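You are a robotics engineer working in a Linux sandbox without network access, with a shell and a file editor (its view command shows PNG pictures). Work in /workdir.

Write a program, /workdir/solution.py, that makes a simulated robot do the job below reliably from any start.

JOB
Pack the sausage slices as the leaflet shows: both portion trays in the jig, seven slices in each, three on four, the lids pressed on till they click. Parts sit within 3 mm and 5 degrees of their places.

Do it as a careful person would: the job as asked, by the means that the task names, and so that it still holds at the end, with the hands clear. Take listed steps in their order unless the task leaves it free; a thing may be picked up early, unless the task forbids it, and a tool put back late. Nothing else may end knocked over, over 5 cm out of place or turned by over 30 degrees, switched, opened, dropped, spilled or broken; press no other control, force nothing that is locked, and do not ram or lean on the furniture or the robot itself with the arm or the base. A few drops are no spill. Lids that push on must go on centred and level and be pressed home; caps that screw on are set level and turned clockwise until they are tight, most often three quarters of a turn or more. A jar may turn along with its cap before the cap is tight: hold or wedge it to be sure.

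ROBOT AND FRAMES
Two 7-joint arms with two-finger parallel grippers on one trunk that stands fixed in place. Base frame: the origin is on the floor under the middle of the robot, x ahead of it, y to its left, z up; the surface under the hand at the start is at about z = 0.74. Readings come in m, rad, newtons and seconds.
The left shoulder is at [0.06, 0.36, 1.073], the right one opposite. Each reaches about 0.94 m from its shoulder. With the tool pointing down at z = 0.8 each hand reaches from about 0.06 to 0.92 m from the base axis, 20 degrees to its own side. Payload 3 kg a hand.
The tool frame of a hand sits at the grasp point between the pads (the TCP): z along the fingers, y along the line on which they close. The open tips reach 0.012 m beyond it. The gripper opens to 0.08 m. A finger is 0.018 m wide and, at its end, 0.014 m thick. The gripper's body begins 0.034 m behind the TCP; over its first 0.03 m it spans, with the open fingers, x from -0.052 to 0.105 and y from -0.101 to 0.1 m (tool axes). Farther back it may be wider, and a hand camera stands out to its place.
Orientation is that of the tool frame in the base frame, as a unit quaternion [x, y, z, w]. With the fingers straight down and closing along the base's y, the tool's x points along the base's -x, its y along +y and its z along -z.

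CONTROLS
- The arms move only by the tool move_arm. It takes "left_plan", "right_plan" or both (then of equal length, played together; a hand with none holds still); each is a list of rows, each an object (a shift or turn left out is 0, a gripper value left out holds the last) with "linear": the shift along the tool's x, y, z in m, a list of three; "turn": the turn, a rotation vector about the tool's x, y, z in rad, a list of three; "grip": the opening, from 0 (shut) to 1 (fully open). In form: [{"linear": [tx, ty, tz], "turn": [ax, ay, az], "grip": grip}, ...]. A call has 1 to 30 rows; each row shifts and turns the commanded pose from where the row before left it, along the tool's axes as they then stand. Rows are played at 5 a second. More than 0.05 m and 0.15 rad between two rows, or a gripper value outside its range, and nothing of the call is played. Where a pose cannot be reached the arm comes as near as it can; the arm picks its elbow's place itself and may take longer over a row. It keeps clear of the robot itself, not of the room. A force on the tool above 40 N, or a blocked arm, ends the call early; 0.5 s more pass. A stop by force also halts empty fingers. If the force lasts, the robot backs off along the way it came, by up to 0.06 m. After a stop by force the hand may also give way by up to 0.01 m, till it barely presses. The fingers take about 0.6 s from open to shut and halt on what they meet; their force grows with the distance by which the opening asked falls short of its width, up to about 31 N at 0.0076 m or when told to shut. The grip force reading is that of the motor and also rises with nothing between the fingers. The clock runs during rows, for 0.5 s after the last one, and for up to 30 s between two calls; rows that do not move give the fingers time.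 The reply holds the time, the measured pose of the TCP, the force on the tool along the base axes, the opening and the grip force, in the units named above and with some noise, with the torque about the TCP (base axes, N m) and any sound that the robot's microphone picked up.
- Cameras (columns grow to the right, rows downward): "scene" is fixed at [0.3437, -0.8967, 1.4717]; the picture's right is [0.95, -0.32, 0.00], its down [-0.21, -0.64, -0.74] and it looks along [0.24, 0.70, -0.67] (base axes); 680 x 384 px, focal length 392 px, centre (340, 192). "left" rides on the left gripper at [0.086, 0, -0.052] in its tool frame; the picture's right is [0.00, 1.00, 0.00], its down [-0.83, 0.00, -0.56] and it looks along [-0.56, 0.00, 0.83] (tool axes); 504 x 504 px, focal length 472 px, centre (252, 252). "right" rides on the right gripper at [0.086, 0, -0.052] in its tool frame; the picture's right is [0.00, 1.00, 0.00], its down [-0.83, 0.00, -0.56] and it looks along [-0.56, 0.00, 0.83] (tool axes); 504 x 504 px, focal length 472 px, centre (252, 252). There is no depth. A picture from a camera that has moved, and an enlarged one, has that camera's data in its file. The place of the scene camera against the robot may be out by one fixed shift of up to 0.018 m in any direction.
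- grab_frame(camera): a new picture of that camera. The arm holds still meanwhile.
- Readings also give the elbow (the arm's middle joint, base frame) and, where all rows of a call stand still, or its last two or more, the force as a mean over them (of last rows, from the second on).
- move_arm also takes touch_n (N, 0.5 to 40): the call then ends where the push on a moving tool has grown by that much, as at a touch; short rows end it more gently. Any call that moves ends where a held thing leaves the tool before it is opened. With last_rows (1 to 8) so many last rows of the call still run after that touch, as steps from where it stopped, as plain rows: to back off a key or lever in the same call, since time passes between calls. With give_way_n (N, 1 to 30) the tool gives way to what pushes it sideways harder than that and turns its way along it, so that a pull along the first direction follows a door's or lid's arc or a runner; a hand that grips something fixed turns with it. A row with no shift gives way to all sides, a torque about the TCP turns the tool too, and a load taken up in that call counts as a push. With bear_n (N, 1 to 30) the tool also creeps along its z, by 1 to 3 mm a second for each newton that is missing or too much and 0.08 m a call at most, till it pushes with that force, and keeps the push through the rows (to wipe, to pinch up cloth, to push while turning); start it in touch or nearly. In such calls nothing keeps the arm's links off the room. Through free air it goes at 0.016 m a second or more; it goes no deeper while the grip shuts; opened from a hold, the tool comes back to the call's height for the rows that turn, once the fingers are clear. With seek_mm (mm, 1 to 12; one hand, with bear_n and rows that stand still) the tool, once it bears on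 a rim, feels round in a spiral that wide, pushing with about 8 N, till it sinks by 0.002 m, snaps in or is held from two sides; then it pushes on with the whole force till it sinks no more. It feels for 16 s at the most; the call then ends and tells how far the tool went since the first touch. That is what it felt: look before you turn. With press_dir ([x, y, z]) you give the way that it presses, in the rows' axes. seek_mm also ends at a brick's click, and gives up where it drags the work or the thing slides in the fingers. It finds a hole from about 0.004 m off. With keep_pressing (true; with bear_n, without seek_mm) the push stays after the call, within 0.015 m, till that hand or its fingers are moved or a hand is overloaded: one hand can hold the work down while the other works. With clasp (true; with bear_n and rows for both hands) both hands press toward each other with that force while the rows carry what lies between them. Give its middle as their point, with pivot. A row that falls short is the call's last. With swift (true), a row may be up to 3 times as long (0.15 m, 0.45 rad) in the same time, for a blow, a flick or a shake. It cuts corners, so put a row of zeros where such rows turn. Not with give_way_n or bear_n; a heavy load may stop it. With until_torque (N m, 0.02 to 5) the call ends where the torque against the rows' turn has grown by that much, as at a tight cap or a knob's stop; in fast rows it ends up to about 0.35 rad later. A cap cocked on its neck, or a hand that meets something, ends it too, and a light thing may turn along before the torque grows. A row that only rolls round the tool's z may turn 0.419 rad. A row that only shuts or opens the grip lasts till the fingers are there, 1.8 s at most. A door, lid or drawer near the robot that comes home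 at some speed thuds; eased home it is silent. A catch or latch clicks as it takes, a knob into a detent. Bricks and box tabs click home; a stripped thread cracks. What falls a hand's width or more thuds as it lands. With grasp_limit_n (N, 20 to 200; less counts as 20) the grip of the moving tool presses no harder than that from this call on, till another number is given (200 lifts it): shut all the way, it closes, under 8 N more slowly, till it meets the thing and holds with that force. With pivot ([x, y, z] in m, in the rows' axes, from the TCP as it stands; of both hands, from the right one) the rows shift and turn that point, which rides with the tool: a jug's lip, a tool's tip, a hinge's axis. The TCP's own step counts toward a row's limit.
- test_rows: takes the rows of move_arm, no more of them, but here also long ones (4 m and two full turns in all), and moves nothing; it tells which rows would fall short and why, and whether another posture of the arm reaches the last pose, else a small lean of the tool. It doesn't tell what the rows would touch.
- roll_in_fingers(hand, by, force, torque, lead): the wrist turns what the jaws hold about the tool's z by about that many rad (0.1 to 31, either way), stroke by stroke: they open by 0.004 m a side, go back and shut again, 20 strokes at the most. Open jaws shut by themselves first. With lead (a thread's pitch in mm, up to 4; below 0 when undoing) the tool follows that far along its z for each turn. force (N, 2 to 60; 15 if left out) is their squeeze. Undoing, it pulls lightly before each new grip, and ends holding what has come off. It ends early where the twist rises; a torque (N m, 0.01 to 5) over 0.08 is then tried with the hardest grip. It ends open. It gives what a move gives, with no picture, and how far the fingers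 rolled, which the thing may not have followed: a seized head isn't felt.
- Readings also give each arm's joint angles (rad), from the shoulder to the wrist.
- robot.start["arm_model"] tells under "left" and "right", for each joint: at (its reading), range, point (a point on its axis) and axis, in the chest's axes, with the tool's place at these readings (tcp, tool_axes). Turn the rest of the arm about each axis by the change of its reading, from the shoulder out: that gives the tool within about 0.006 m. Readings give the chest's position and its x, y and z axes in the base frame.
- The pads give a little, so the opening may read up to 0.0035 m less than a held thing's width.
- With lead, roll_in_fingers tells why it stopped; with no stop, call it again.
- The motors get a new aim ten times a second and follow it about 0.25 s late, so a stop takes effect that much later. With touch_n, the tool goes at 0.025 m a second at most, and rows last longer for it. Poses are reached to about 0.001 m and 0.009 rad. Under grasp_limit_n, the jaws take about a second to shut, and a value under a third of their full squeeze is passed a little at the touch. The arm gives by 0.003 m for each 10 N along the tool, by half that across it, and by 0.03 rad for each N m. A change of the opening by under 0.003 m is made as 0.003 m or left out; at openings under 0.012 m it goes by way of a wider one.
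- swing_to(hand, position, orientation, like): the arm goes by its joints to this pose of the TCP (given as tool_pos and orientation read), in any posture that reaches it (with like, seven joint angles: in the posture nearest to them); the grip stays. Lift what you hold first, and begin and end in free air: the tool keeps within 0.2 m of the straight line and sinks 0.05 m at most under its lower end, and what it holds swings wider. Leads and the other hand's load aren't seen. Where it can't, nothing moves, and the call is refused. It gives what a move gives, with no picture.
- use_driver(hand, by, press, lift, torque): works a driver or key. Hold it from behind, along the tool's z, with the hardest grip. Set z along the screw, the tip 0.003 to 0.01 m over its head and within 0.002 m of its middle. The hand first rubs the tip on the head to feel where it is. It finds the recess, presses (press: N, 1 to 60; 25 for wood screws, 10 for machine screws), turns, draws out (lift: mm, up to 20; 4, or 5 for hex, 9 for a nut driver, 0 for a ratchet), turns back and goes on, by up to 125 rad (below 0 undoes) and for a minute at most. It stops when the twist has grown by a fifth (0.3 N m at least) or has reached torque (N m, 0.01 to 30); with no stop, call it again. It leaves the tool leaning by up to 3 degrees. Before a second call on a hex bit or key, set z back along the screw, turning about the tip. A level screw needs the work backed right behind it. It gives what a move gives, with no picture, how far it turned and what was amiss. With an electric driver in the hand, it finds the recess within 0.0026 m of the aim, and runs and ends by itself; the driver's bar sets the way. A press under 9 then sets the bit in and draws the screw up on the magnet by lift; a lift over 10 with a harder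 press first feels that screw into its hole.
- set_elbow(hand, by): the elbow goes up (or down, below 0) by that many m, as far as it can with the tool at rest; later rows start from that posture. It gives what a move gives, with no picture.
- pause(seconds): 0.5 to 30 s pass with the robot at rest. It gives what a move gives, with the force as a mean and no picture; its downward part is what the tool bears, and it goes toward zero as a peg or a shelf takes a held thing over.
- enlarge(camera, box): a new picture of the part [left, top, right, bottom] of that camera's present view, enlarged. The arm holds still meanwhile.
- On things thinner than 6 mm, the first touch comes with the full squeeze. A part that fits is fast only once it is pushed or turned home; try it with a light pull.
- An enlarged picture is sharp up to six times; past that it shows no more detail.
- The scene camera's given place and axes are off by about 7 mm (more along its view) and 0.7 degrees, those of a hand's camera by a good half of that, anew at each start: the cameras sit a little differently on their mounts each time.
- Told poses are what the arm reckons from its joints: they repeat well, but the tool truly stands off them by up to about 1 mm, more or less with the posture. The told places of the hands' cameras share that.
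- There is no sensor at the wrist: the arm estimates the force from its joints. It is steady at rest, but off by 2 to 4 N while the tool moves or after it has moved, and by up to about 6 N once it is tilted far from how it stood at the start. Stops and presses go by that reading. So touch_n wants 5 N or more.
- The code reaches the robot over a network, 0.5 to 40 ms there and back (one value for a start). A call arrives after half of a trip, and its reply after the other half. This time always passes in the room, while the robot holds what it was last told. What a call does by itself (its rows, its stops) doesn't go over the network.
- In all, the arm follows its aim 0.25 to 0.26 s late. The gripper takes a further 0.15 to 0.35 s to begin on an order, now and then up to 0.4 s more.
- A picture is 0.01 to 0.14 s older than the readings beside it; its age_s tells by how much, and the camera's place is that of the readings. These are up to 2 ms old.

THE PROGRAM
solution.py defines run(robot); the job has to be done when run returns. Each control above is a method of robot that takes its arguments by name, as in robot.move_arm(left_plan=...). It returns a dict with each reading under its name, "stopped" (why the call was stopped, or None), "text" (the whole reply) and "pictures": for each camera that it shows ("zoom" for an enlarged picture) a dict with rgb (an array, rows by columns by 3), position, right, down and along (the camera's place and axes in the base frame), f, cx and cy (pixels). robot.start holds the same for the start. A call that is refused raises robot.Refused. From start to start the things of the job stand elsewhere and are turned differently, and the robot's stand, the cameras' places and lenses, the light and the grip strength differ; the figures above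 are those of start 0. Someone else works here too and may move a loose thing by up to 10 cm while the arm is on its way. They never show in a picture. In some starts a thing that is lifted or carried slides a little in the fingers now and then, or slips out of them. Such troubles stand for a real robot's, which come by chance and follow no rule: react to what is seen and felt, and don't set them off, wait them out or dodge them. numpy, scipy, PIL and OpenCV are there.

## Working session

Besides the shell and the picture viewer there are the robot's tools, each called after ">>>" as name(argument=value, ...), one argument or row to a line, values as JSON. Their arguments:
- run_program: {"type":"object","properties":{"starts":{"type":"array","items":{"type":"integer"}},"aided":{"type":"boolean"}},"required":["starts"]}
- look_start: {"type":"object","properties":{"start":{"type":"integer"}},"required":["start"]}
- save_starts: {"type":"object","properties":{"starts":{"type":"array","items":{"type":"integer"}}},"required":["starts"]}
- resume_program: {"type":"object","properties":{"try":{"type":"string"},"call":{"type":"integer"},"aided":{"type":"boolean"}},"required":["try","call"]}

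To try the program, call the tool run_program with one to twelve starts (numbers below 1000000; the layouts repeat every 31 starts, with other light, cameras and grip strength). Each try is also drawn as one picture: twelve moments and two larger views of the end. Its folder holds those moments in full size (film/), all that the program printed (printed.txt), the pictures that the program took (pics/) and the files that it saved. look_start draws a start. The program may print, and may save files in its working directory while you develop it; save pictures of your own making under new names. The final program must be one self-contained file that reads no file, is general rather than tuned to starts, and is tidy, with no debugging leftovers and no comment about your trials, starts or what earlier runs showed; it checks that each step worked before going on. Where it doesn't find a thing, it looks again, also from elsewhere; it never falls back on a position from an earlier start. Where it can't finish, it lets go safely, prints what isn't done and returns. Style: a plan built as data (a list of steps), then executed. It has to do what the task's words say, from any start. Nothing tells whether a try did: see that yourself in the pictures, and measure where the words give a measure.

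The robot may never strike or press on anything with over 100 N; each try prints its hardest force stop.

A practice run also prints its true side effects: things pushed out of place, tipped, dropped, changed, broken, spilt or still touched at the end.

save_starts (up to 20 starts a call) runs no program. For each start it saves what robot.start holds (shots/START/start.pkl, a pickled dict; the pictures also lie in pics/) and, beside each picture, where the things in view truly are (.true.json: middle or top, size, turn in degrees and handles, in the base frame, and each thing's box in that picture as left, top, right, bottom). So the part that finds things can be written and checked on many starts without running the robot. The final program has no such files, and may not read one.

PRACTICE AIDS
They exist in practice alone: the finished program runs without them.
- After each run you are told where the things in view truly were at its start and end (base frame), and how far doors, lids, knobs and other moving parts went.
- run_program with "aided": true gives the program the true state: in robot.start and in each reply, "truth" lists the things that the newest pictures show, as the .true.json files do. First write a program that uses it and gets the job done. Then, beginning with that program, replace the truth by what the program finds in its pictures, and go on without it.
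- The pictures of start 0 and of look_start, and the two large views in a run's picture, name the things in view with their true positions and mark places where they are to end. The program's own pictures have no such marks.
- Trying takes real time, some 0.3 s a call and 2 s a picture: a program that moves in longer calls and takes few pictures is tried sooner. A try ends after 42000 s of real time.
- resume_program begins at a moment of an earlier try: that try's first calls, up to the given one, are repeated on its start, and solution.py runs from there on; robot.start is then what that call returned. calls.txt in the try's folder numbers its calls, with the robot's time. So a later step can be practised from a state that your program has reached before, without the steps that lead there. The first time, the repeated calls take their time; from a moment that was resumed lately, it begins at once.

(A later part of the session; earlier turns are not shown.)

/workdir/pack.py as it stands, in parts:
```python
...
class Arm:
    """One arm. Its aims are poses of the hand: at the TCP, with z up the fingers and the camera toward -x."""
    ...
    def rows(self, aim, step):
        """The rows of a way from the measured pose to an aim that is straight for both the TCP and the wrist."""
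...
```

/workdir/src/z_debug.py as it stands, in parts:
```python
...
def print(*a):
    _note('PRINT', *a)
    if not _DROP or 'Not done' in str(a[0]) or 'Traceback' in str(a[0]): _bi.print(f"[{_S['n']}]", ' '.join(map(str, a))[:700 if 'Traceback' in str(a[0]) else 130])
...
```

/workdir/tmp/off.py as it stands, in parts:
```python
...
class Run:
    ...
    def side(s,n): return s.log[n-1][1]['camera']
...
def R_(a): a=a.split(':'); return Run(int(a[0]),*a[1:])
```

View /workdir/tmp/a.png

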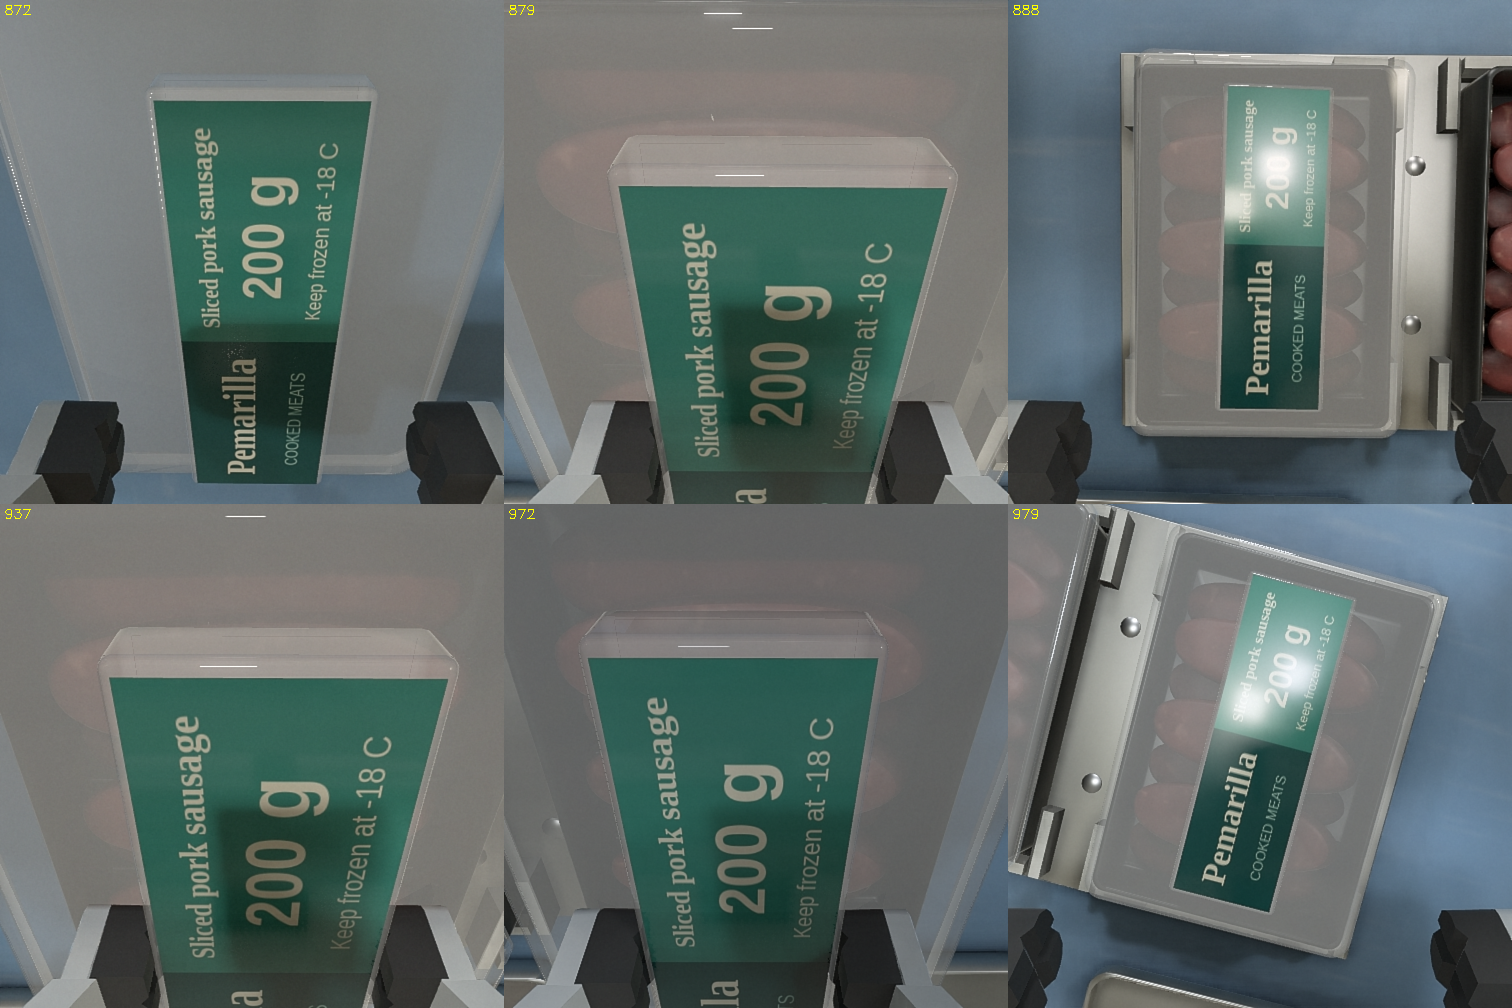

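```bash
cd /workdir/tmp && cat > yawerr.py <<'E'
from off import *
import re
for run in sys.argv[1:]:
    r=R_(run); rows=[]; held=[]; chk=False
    for i,l in enumerate(r.notes):
        m=re.match(r'\[ *(\d+)\] +(measure tray|best_fit slice) moved \[(.*?)\] (\S+) seen (\S+) sup (\S+) ERR \[(.*?)\] (\S+)',l)
        if 'check_pack' in l: chk=True
        if any(w in l for w in ('lay_slice','load_tray','set_lid','rescue')): chk=False
        if not m: continue
        n=int(m[1]); e=np.array(eval('['+m[7]+']'))[:2]; h=r.side(n)
        rep=next(x for nm,k,x in r.log[n-1::-1] if nm=='move_arm'); H=Arm(type('R',(),dict(start=rep)),h).hand
        if chk and 'slice' in m[2]: rows.append([h=='left',H.yaw,*e])
        elif 'in hand' in r.notes[i-1]: held.append([h=='left',H.yaw,*e])
    A=np.array(rows); Hd=np.array(held)
    for h in (0,1):
        B=A[A[:,0]==h]; C=Hd[Hd[:,0]==h]
        if len(B)<5: continue
        o=f"{run} {'rl'[h]} looks "
        for y in np.unique(np.round(B[:,1]/np.radians(45))):
            m=np.round(B[:,1]/np.radians(45))==y; o+=f"{y*45:.0f}:({B[m,2].mean():.1f},{B[m,3].mean():.1f}) "
        o+='| held '
        for y in np.unique(np.round(C[:,1]/np.radians(45))):
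            m=np.round(C[:,1]/np.radians(45))==y; o+=f"{y*45:.0f}:({C[m,2].mean():.1f},{C[m,3].mean():.1f}) "
        print(o)
E
python3 yawerr.py 26:11 25:11 25:6 25:9 25:10 26:12 26:13 26:14 24:7 24:8
```

```text
26:11 r looks -180:(-1.4,1.0) -45:(1.7,-0.3) -0:(2.0,1.6) 45:(0.0,2.6) 90:(-0.6,2.9) | held 90:(0.7,1.6) 
26:11 l looks -90:(0.3,1.5) -45:(0.2,1.4) 0:(0.5,2.3) 45:(0.3,2.2) 135:(-0.7,2.2) | held -90:(0.8,2.4) 
25:11 r looks -180:(-1.2,1.0) -0:(1.9,1.7) 90:(-0.3,2.7) | held 90:(0.8,1.6) 
25:11 l looks -180:(-0.3,2.0) -135:(-0.3,1.4) -90:(0.3,1.4) 0:(0.8,2.0) 180:(-0.1,2.2) | held -90:(0.8,2.1) 
25:6 r looks -0:(0.2,-0.5) 90:(-0.9,-0.3) 135:(-1.6,-1.1) 180:(-0.8,-2.2) | held 90:(0.2,-1.3) 
25:6 l looks -90:(-1.6,-1.2) -0:(-1.3,-0.9) 180:(-1.5,-0.7) | held -90:(-1.2,0.6) 
25:9 r looks -180:(0.1,-1.0) -0:(0.4,-0.7) 90:(0.1,-0.2) 135:(-0.1,-0.7) 180:(-0.1,-1.0) | held 90:(-0.2,-0.9) 
25:9 l looks -135:(-1.1,-0.0) -90:(-0.6,-0.7) 45:(0.0,-0.3) 180:(-0.8,0.0) | held -90:(0.0,0.4) 
25:10 r looks -180:(-2.1,0.2) -90:(-1.7,-0.8) 0:(-0.3,-0.8) 90:(-0.7,0.5) | held 90:(-0.5,-1.0) 
25:10 l looks -135:(-1.9,-0.9) -90:(-1.6,-0.7) -0:(-1.7,-0.3) 180:(-1.9,-1.0) | held -90:(-1.5,1.1) 
26:12 r looks -180:(-1.2,0.4) 0:(0.5,0.2) 45:(0.1,0.8) 90:(-0.1,1.1) 135:(-0.9,0.9) 180:(-1.4,0.4) | held 90:(-0.1,0.2) 
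26:12 l looks -135:(0.5,0.1) -90:(-0.7,0.4) 180:(-0.1,0.6) | held -90:(0.6,1.8) 
26:13 r looks -180:(-0.4,0.0) -0:(0.8,-0.3) 45:(0.5,0.3) 90:(0.4,0.6) 180:(-0.5,0.0) | held 90:(0.1,-0.2) 
26:13 l looks -90:(-0.0,-0.2) 45:(0.4,0.6) 180:(0.2,0.2) | held -90:(0.2,1.0) 
26:14 r looks -180:(-0.6,0.3) -0:(0.4,-0.7) 45:(0.2,0.6) 90:(0.1,1.1) 135:(-0.9,0.6) | held 90:(0.2,0.2) 
26:14 l looks -135:(-0.3,0.3) -90:(-1.0,-0.1) 45:(-0.1,0.9) 135:(-0.4,1.2) 180:(-0.3,0.8) | held -90:(0.2,1.3) 
24:7 r looks -180:(-1.1,0.2) -0:(0.2,-0.1) 90:(-0.5,0.9) 135:(-1.0,0.9) 180:(-1.1,0.1) | held 90:(0.3,0.3) 
24:7 l looks -180:(-1.1,0.2) -135:(-0.7,0.1) -90:(-0.5,-0.1) 45:(0.0,0.8) 180:(-0.9,0.3) | held -90:(0.3,0.8) 
24:8 r looks -180:(-0.8,-0.3) -90:(0.0,-1.3) -0:(0.5,-0.4) 90:(-0.2,0.7) | held 90:(0.2,-0.7) 
24:8 l looks -180:(-0.6,-0.6) -135:(-0.3,-0.7) -90:(-0.3,-0.5) -0:(-0.1,0.1) 180:(-0.4,0.1) | held -90:(0.2,1.2) 
```

```bash
cd /workdir && cat build.sh && wc -l src/*.py && cat src/a_head.py src/b_vision.py
```

```text
#!/bin/bash
cd /workdir; cat src/[a-e]_*.py > pack.py
if [ "$1" = clean ]; then cp pack.py solution.py; else cat pack.py src/z_debug.py > solution.py; fi
python3 -c "import ast;ast.parse(open('/workdir/solution.py').read())" && python3 -c "exec(open('/workdir/solution.py').read())" && wc -l pack.py
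  185 src/a_head.py
  249 src/b_vision.py
  198 src/c_arm.py
  289 src/d_handle.py
  418 src/e_job.py
  118 src/z_debug.py
 1457 total
"""Pack fourteen sausage slices into two lidded portion trays, as the leaflet shows.

Everything is found with the two hand cameras, by fitting the outlines of known shapes.
Lengths are in m and angles in rad; poses are in the base frame unless said otherwise.
"""
import re
from collections import Counter, namedtuple
from itertools import product

import cv2
import numpy as np
from scipy.ndimage import maximum_filter
from scipy.optimize import linprog
from scipy.spatial import Delaunay
from scipy.spatial.transform import Rotation

# The robot.
SHOULDER = {"left": np.array([0.06, 0.36, 1.073]), "right": np.array([0.06, -0.36, 1.073])}
SIGN = {"left": 1, "right": -1}
FULL_OPENING = 0.08
NARROW_OPENING = 0.014      # for touching and pushing with the finger tips
TIP = 0.012                 # how far the finger tips reach beyond the TCP
FINGER = 0.0144             # thickness of a finger's end
FINGER_WIDTH = 0.018

# The workplace.
NOMINAL_TABLE = 0.74
WORK_AREA = np.array([[0.25, -0.80], [1.0, 0.70]])
PLATE = 0.004               # thickness of the jig's plate, of a tray's floor and of a steel sheet
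POCKET_Y = 0.076            # from the jig's middle to a pocket's middle
TRAY_HEIGHT = 0.032
RIB_HEIGHT = 0.0045
SLICE_WIDTH, SLICE_THICKNESS = 0.034, 0.010
LID_HEIGHT = 0.022          # from the skirt's foot to the label
LID_HOME = 0.048            # from the tray's foot to the label of a lid that is pressed home
PITCH = 0.0385              # from slice to slice along a tray


class Trouble(Exception):
    """An action went wrong in a way that another attempt may mend."""


# ---------------------------------------------------------------- geometry

def rot(vector):
    return Rotation.from_rotvec(vector).as_matrix()


def rotvec(matrix):
    return Rotation.from_matrix(matrix).as_rotvec()


def wrap(angle, period=2 * np.pi):
    return (angle + period / 2) % period - period / 2


class Pose:
    """A rigid frame: its origin p and its axes, the columns of R."""

    def __init__(self, p, R=np.eye(3)):
        self.p, self.R = np.array(p, float), R

    @staticmethod
    def of(p, yaw=0.0, tilt=0.0, roll=0.0):
        """A frame turned by yaw about the vertical, then by roll about its x, then by tilt about its y."""
        return Pose(p, Rotation.from_euler("ZXY", [yaw, roll, tilt]).as_matrix())

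    def __matmul__(self, other):
        return Pose(self.apply(other.p), self.R @ other.R)

    def apply(self, points):
        return np.asarray(points) @ self.R.T + self.p

    def inverse(self):
        return Pose(-self.p @ self.R, self.R.T)

    def nudged(self, change):
        """The pose after a shift and a turn (six numbers) in its own axes."""
        return self @ Pose(change[:3], rot(change[3:]))

    def shifted(self, x=0.0, y=0.0, z=0.0):
        return Pose(self.p + [x, y, z], self.R)

    def at(self, z):
        return Pose([*self.p[:2], z], self.R)

    def levelled(self):
        return Pose.of(self.p, self.yaw)

    def both_ways(self):
        return self, self @ Pose.of([0, 0, 0], np.pi)

    def distance(self, other):
        return np.linalg.norm(self.p[:2] - other.p[:2])

    @property
    def z(self):
        return self.p[2]

    @property
    def yaw(self):
        return np.arctan2(-self.R[0, 1], self.R[1, 1])

    @property
    def tilt(self):
        return np.arctan2(-self.R[2, 0], self.R[2, 2])

    @property
    def roll(self):
        return np.arcsin(np.clip(self.R[2, 1], -1, 1))

    @property
    def lean(self):
        return np.arccos(min(1.0, abs(self.R[2, 2])))


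def lattice(xs, ys, zs):
    return np.array(list(product(xs, ys, zs)), float)


def cross(x, y):
    return [(0, 0, 0), (x, 0, 0), (-x, 0, 0), (0, y, 0), (0, -y, 0)]


def rectangle(length, width, z, radius=0.0):
    """Points round a level rectangle with rounded corners."""
    points = []
    for quarter, (sx, sy) in enumerate([(1, 1), (-1, 1), (-1, -1), (1, -1)]):
        for angle in np.linspace(quarter, quarter + 1, 5 if radius else 1) * np.pi / 2:
            points.append([sx * (length / 2 - radius) + radius * np.cos(angle),
                           sy * (width / 2 - radius) + radius * np.sin(angle), z])
    return np.array(points)


def oval(half_length, half_width, x, z):
    """Points round one face of a slice: an ellipse with the slight bulges that a sausage has."""
    t = np.linspace(0, 2 * np.pi, 64, endpoint=False)
    bulge = 1 - 0.008 * np.sin(2 * t) + 0.004 * np.sin(3 * t) - 0.028 * np.cos(4 * t - 0.53) - 0.008 * np.cos(5 * t)
    return np.c_[x + half_length * bulge * np.cos(t), half_width * bulge * np.sin(t), z + 0 * t]


def filled(outline):
    """Points all over the level figure with this outline."""
    low, high = outline.min(0), outline.max(0)
    points = lattice(np.arange(low[0], high[0], 0.0025), np.arange(low[1], high[1], 0.0025), [low[2]])
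    return points[Delaunay(outline[:, :2]).find_simplex(points[:, :2]) >= 0]


def basin(length, width, height, wall):
    """The top faces of the floor and the four walls of an open box."""
    return ([rectangle(length, width, PLATE)]
            + [rectangle(wall, width, height) + [sign * (length - wall) / 2, 0, 0] for sign in (-1, 1)]
            + [rectangle(length, wall, height) + [0, sign * (width - wall) / 2, 0] for sign in (-1, 1)])


class Relief:
    """The height of what stands on the table, made from convex bodies."""

    CELL = 0.001

    def __init__(self, table, bodies):
        heights = np.full(self.cells(WORK_AREA[1]) + 1, table, np.float32)
        for body in sorted(bodies, key=lambda body: body[:, 2].max()):
            cv2.fillConvexPoly(heights, cv2.convexHull(self.cells(body)[:, ::-1]), body[:, 2].max())
        self.heights = cv2.dilate(heights, np.ones((3, 3), np.uint8))

    def cells(self, points):
        return np.rint((np.clip(points[..., :2], *WORK_AREA) - WORK_AREA[0]) / self.CELL).astype(np.int32)

    def under(self, points):
        return self.heights[tuple(np.moveaxis(self.cells(points), -1, 0))]

    def gaps(self, points):
        return points[..., 2] - self.under(points)

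    def rest(self, pose, sole):
        """How a thing with this flat sole comes to lie where it is: with its middle as low as can be."""
        points = pose.apply(sole)
        plan = (points - pose.p) @ pose.levelled().R[:, :2]
        z, *slopes = linprog([1, 0, 0], -np.c_[np.ones(len(plan)), plan], -self.under(points),
                             bounds=[(None, None), (-2, 2), (-2, 2)]).x
        z -= sole[0, 2] * np.linalg.norm([1, *slopes])
        return Pose.of([*pose.p[:2], z], pose.yaw, -np.arctan(slopes[0]), np.arctan(slopes[1]))


# ---------------------------------------------------------------- vision

def paleness(r, g, b):
    return (r - b) / (r + b + 60)


def blackness(r, g, b):
    return (0.3 * r - b) / 150


def redness(r, g, b):
    return (r - g) / (r + g + 150)


def greenness(r, g, b):
    return (g - r) / 100


# outline: points whose hull is what a camera sees of the thing; feature: a colour measure that is higher on it
# than round it, by contrast at the least; cell: the grid of the coarse search; bodies: what fingers can run into;
# sole: the points on which it stands.
Shape = namedtuple("Shape", "name outline feature contrast cell bodies sole", defaults=(None,))

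JIG_POSTS = [lattice(sx * np.array(xs), pocket + sy * np.array(ys), [0, 0.0135])
             for pocket, sx, sy in product((-POCKET_Y, POCKET_Y), (-1, 1), (-1, 1))
             for xs, ys in [((0.054, 0.091), (0.059, 0.068)), ((0.082, 0.091), (0.029, 0.068))]]
JIG = Shape("jig", rectangle(0.192, 0.298, 0), paleness, 0.04, 0.004, [rectangle(0.192, 0.298, 0)] + JIG_POSTS)
SHEET = Shape("sheet", rectangle(0.140, 0.452, 0.012), paleness, 0.04, 0.004, basin(0.140, 0.452, 0.012, 0.005))
TRAY = Shape("tray", rectangle(0.1615, 0.115, TRAY_HEIGHT, 0.007), blackness, 0.04, 0.003,
             basin(0.160, 0.114, TRAY_HEIGHT, 0.003)
             + [rectangle(0.003, 0.108, PLATE + RIB_HEIGHT) + [x, 0, 0] for x in (-PITCH, 0, PITCH)],
             filled(rectangle(0.152, 0.106, 0)))
SLICE = Shape("slice", np.r_[oval(0.0476, 0.0168, 0.0027, 0.005), oval(0.0477, 0.0163, -0.0019, -0.002)],
              redness, 0.014, 0.002, [oval(0.047, SLICE_WIDTH / 2, 0, SLICE_THICKNESS / 2)],
              filled(oval(0.043, 0.013, -0.002, -SLICE_THICKNESS / 2)))
LID = Shape("lid", rectangle(0.1292, 0.0401, 0.0023), greenness, 0.05, 0.0025,
            [rectangle(0.168, 0.122, -0.012), rectangle(0.130, 0.043, 0)],
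            filled(rectangle(0.162, 0.116, -LID_HEIGHT)))


class View:
    """A picture with its camera's pose and a mask of the pixels that may be used."""

    def __init__(self, picture, base, mount):
        axes = np.c_[picture["right"], picture["down"], picture["along"]]
        self.told = base @ Pose(picture["position"], rot(rotvec(axes)))
        self.camera = self.told.nudged(mount)
        self.f = picture["f"]
        self.centre = np.array([picture["cx"], picture["cy"]]) - 0.5
        self.rgb = cv2.GaussianBlur(np.asarray(picture["rgb"], np.float32), (0, 0), 0.8)
        self.clear = np.ones(self.rgb.shape[:2], np.float32)
        self.features = {}

    def local(self, points):
        return (points - self.camera.p) @ self.camera.R

    def project(self, points):
        local = self.local(points)
        return self.f * local[..., :2] / np.maximum(local[..., 2:], 0.005) + self.centre

    def region(self, points):
        """The mask of the pixels that a convex body covers."""
        mask = np.zeros_like(self.clear)
        cv2.fillConvexPoly(mask, cv2.convexHull(np.rint(self.project(points)).astype(np.int32)), 1.0)
        return mask

    def hide(self, points):
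        self.clear = self.clear * (1 - self.region(points))

    def hide_edge(self, points, margin):
        """Leave out a band along the outline of a convex body."""
        depth = self.local(points)[:, 2]
        if depth.min() > 0.02:
            outline = cv2.convexHull(np.rint(self.project(points)).astype(np.int32))
            cv2.polylines(self.clear, [outline], True, 0.0, int(2 * margin * self.f / depth.mean()) + 1)

    def sample(self, feature, pixels):
        """The feature at these pixels, and which of them may be used."""
        if feature not in self.features:
            self.features[feature] = feature(*np.moveaxis(self.rgb, 2, 0))
        pixels = np.clip(pixels, -9, 9999).astype(np.float32)
        return (cv2.remap(self.features[feature], pixels, None, cv2.INTER_LINEAR),
                cv2.remap(self.clear, pixels, None, cv2.INTER_LINEAR) > 0.999)


def silhouette(view, points, count=160):
    """Evenly spread points on a convex body's outline in a view, with their outward normals."""
    pixels = view.project(points)
    first = cv2.convexHull(pixels.astype(np.float32), returnPoints=False)[:, 0]
    second = np.roll(first, -1)
    lengths = np.linalg.norm(points[second] - points[first], axis=1)
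    ends = np.cumsum(lengths)
    along = (np.arange(count) + 0.5) / count * ends[-1]
    k = np.searchsorted(ends, along)
    share = ((ends[k] - along) / lengths[k])[:, None]
    side = pixels[second[k]] - pixels[first[k]]
    normals = np.c_[side[:, 1], -side[:, 0]] / np.linalg.norm(side, axis=1, keepdims=True)
    return share * points[first[k]] + (1 - share) * points[second[k]], normals


def edges(view, shape, points, normals, reach):
    """How many pixels out from each point the shape's edge lies, its contrast (0 for none), and if it is in view."""
    scale = view.f / np.maximum(view.local(points)[:, 2], 0.005)
    step = np.maximum(reach * scale, 4.0) / 16
    gap = np.maximum(2 * step, 1.3)[:, None]
    offsets = np.arange(-16, 17) * step[:, None]
    pixels = view.project(points)[:, None]
    inner, inner_clear = view.sample(shape.feature, pixels + (offsets - gap)[..., None] * normals[:, None])
    outer, outer_clear = view.sample(shape.feature, pixels + (offsets + gap)[..., None] * normals[:, None])
    clear = inner_clear & outer_clear
    drop = np.where(clear, inner - outer, 0)
    peaks = drop[:, 1:-1] * ((drop[:, 1:-1] >= drop[:, :-2]) & (drop[:, 1:-1] >= drop[:, 2:]))
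    rows, best = np.arange(len(points)), 1 + peaks.argmax(1)
    before, peak, after = (drop[rows, best + k] for k in (-1, 0, 1))
    between = np.clip(0.5 * (before - after) / np.minimum(before - 2 * peak + after, -1e-9), -1, 1)
    seen, contrast = clear[:, 10:23].all(1), peaks[rows, best - 1]
    return (best - 16 + between) * step, contrast * seen * (contrast > shape.contrast), seen, step * 16, scale


class Fit(namedtuple("Fit", "pose seen support strength")):
    """A fitted pose, the share of its outline that was in view, the share of that on edges, and their strength."""

    def good(self, seen, support):
        return self.seen >= seen and self.support >= support


def fit(views, shape, guess, freedom, reach=0.008, mount=None):
    """Move a shape from a guessed pose till its outline lies on the edges in the views.

    freedom tells how far the guess may be out, for three shifts and three turns in the shape's axes.
    If a mount is given, this correction of the camera's pose is fitted too, in place.
    """
    spread = np.r_[freedom, [0.01] * 3 + [0.02] * 3 if mount is not None else [0] * 6] + 1e-7
    change = np.r_[np.zeros(6), mount if mount is not None else np.zeros(6)]
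    for width in np.maximum(reach * 0.7 ** np.arange(10), 0.0015):
        pose = guess.nudged(change[:6])
        normal, target = np.diag(spread ** -2.0), -change * spread ** -2.0
        total = in_view = on_edge = strength = 0
        for view in views:
            points, normals = silhouette(view, pose.apply(shape.outline))
            offset, contrast, seen, span, scale = edges(view, shape, points, normals, width)
            local = view.local(points)
            slope = np.c_[normals, -(normals * local[:, :2]).sum(1) / np.maximum(local[:, 2], 0.005)]
            slope *= scale[:, None]
            own = slope @ view.camera.R.T @ pose.R
            jacobian = np.c_[own, np.cross((points - pose.p) @ pose.R, own), -slope, np.cross(slope, local)]
            weight = (contrast > 0) / (1 + (3 * offset / span) ** 2) ** 2 / (0.5 * span) ** 2
            normal += jacobian.T @ (weight[:, None] * jacobian)
            target += jacobian.T @ (weight * offset)
            total, in_view = total + len(points), in_view + seen.sum()
            match = (contrast > 0) / (1 + (offset / np.maximum(2.0, 0.001 * scale)) ** 4)
            on_edge, strength = on_edge + match.sum(), strength + match @ np.sqrt(contrast)
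        change += np.linalg.solve(normal, target)
        if mount is not None:
            mount[:] = change[6:]
            for view in views:
                view.camera = view.told.nudged(mount)
    return Fit(guess.nudged(change[:6]), in_view / total, on_edge / max(in_view, 1), strength / total)


def best_fit(views, shape, guesses, freedom, reach, by="support"):
    return max((fit(views, shape, guess, freedom, reach) for guess in guesses), key=lambda result: getattr(result, by))


def measure(views, shape, guess, reach, rise=0.0):
    """Fit a thing that may have slid and turned on its support. A slice, cut on the bias, is tried both ways round."""
    freedom = [reach, reach, rise, 0, 0, 15 * reach]
    result = best_fit(views, shape, guess.both_ways() if shape is SLICE else [guess], freedom, reach)
    if shape is TRAY:       # Highlights give the rim a second edge inside the true one.
        steps = cross(0.0018, 0.0018) + [(0.0034, 0, 0), (-0.0034, 0, 0)]
        result = best_fit(views, shape, [result.pose @ Pose(step) for step in steps], freedom, 0.0015, "strength")
    return result


def likely_places(view, shape, z, count):
    """Coarse poses of a level shape at height z: where its plan best matches the view's edges, seen from above."""
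    axes = [np.arange(low, high, shape.cell) for low, high in WORK_AREA.T]
    grid = np.stack(np.meshgrid(*axes, [z + shape.outline[:, 2].max()], indexing="ij"), -1)[:, :, 0]
    values, clear = view.sample(shape.feature, view.project(grid))
    clear = cv2.erode((clear & (view.local(grid)[..., 2] > 0.02)).astype(np.uint8), np.ones((5, 5), np.uint8))
    if clear.sum() < 100:
        return []
    window = tuple(slice(index.min(), index.max() + 1) for index in np.nonzero(clear))
    slopes = np.array(np.gradient(cv2.GaussianBlur(values[window], (0, 0), 0.8)))
    slopes *= clear[window] / (np.hypot(*slopes) + shape.contrast / 2)
    radius = int(np.linalg.norm(shape.outline[:, :2], axis=1).max() / shape.cell) + 4
    yaws = np.radians(np.arange(-90, 90, 4))
    scores = np.zeros((len(yaws), *slopes[0].shape), np.float32)
    for score, yaw in zip(scores, yaws):
        plan = np.zeros((2 * radius + 1,) * 2, np.float32)
        corners = np.rint(Pose.of([0, 0, 0], yaw).apply(shape.outline)[:, 1::-1] / shape.cell) + radius
        cv2.fillConvexPoly(plan, cv2.convexHull(corners.astype(np.int32)), 1.0)
        normals = np.array(np.gradient(cv2.GaussianBlur(plan, (0, 0), 1.0)))
        for slope, normal in zip(slopes, normals / np.hypot(*normals).sum()):
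            score += cv2.filter2D(slope, -1, normal, borderType=cv2.BORDER_CONSTANT)
    peaks = np.argwhere((scores == maximum_filter(scores, 9, mode=("wrap", "constant", "constant"))) & (scores > 0.15))
    return [Pose.of([*grid[window][i, j, :2], z], yaws[k])
            for k, i, j in sorted(peaks, key=lambda peak: -scores[tuple(peak)])[:count]]


def search(view, shape, z, count, rise=0.0, seen=0.8):
    """The fits of the things of this shape that lie level at height z, give or take rise, mostly inside a view."""
    fits = [measure([view], shape, place, 4 * shape.cell, rise) for place in likely_places(view, shape, z, count)]
    return [result for result in fits if result.good(seen, 0.6)]


def distinct(fits, apart):
    """The best fit of each thing, the best first."""
    kept = []
    for result in sorted(fits, key=lambda result: -result.support * result.seen ** 0.25):
        if all(result.pose.distance(other.pose) > apart for other in kept):
            kept.append(result)
    return kept


def find_stray(views, shape, z, known, relief):
    """The pose of a thing that lies anyhow, at height z or above, and isn't one of the known ones; or None."""
    def best(guesses):
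        fits = [fit(views, shape, guess, freedom, 0.008) for guess in guesses]
        return distinct([result for result in fits if -0.01 < result.pose.z - z < 0.06 and result.seen > 0.25], 0.01)

    def along_sight(eye, pose, rise):
        return eye + (pose.p - eye) * (z + rise - eye[2]) / (pose.z - eye[2])

    freedom, rises = [0.015, 0.015, 0.015, 0.5, 0.3, 0.2], (0.0, 0.011, 0.022, 0.033)
    rolls = (0, -0.6, 0.6, -1.2, 1.2) if shape is SLICE else (0, -0.25, 0.25)
    leans = [(0, roll) for roll in rolls] + [(-0.3, 0), (0.3, 0)]
    places = [(view.camera.p, place) for view in views
              for place in likely_places(view, shape, z + 0.015, 16 if shape is SLICE else 4)]
    for view, pose in product(views, known):
        view.hide_edge(pose.apply(shape.outline), 0.003)
    rough = best(Pose(along_sight(eye, place, rise), place.R) for eye, place in places for rise in rises)
    fine = best(Pose.of(along_sight(views[0].camera.p, result.pose, rise), result.pose.yaw, tilt, roll)
                for result in rough[:4] for rise in rises for tilt, roll in leans)
    if not fine:
        return None
    free = resting = best_fit(views, shape, fine[0].pose.both_ways(), freedom, 0.004)
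    if not free.good(0.25, 0.65):
        return None
    for _ in range(2):
        rests = [relief.rest(resting.pose @ Pose(step), shape.sole) for step in cross(0.002, 0.002)]
        resting = best_fit(views, shape, rests, [0.004, 0.004, 0.001, 0, 0, 0.05], 0.004)
    return resting.pose if resting.support > 0.8 * free.support else free.pose


def coincide(pose, other):
    return np.linalg.norm(pose.p - other.p) < 0.007 and abs(pose.R[:, 0] @ other.R[:, 0]) > 0.96
```

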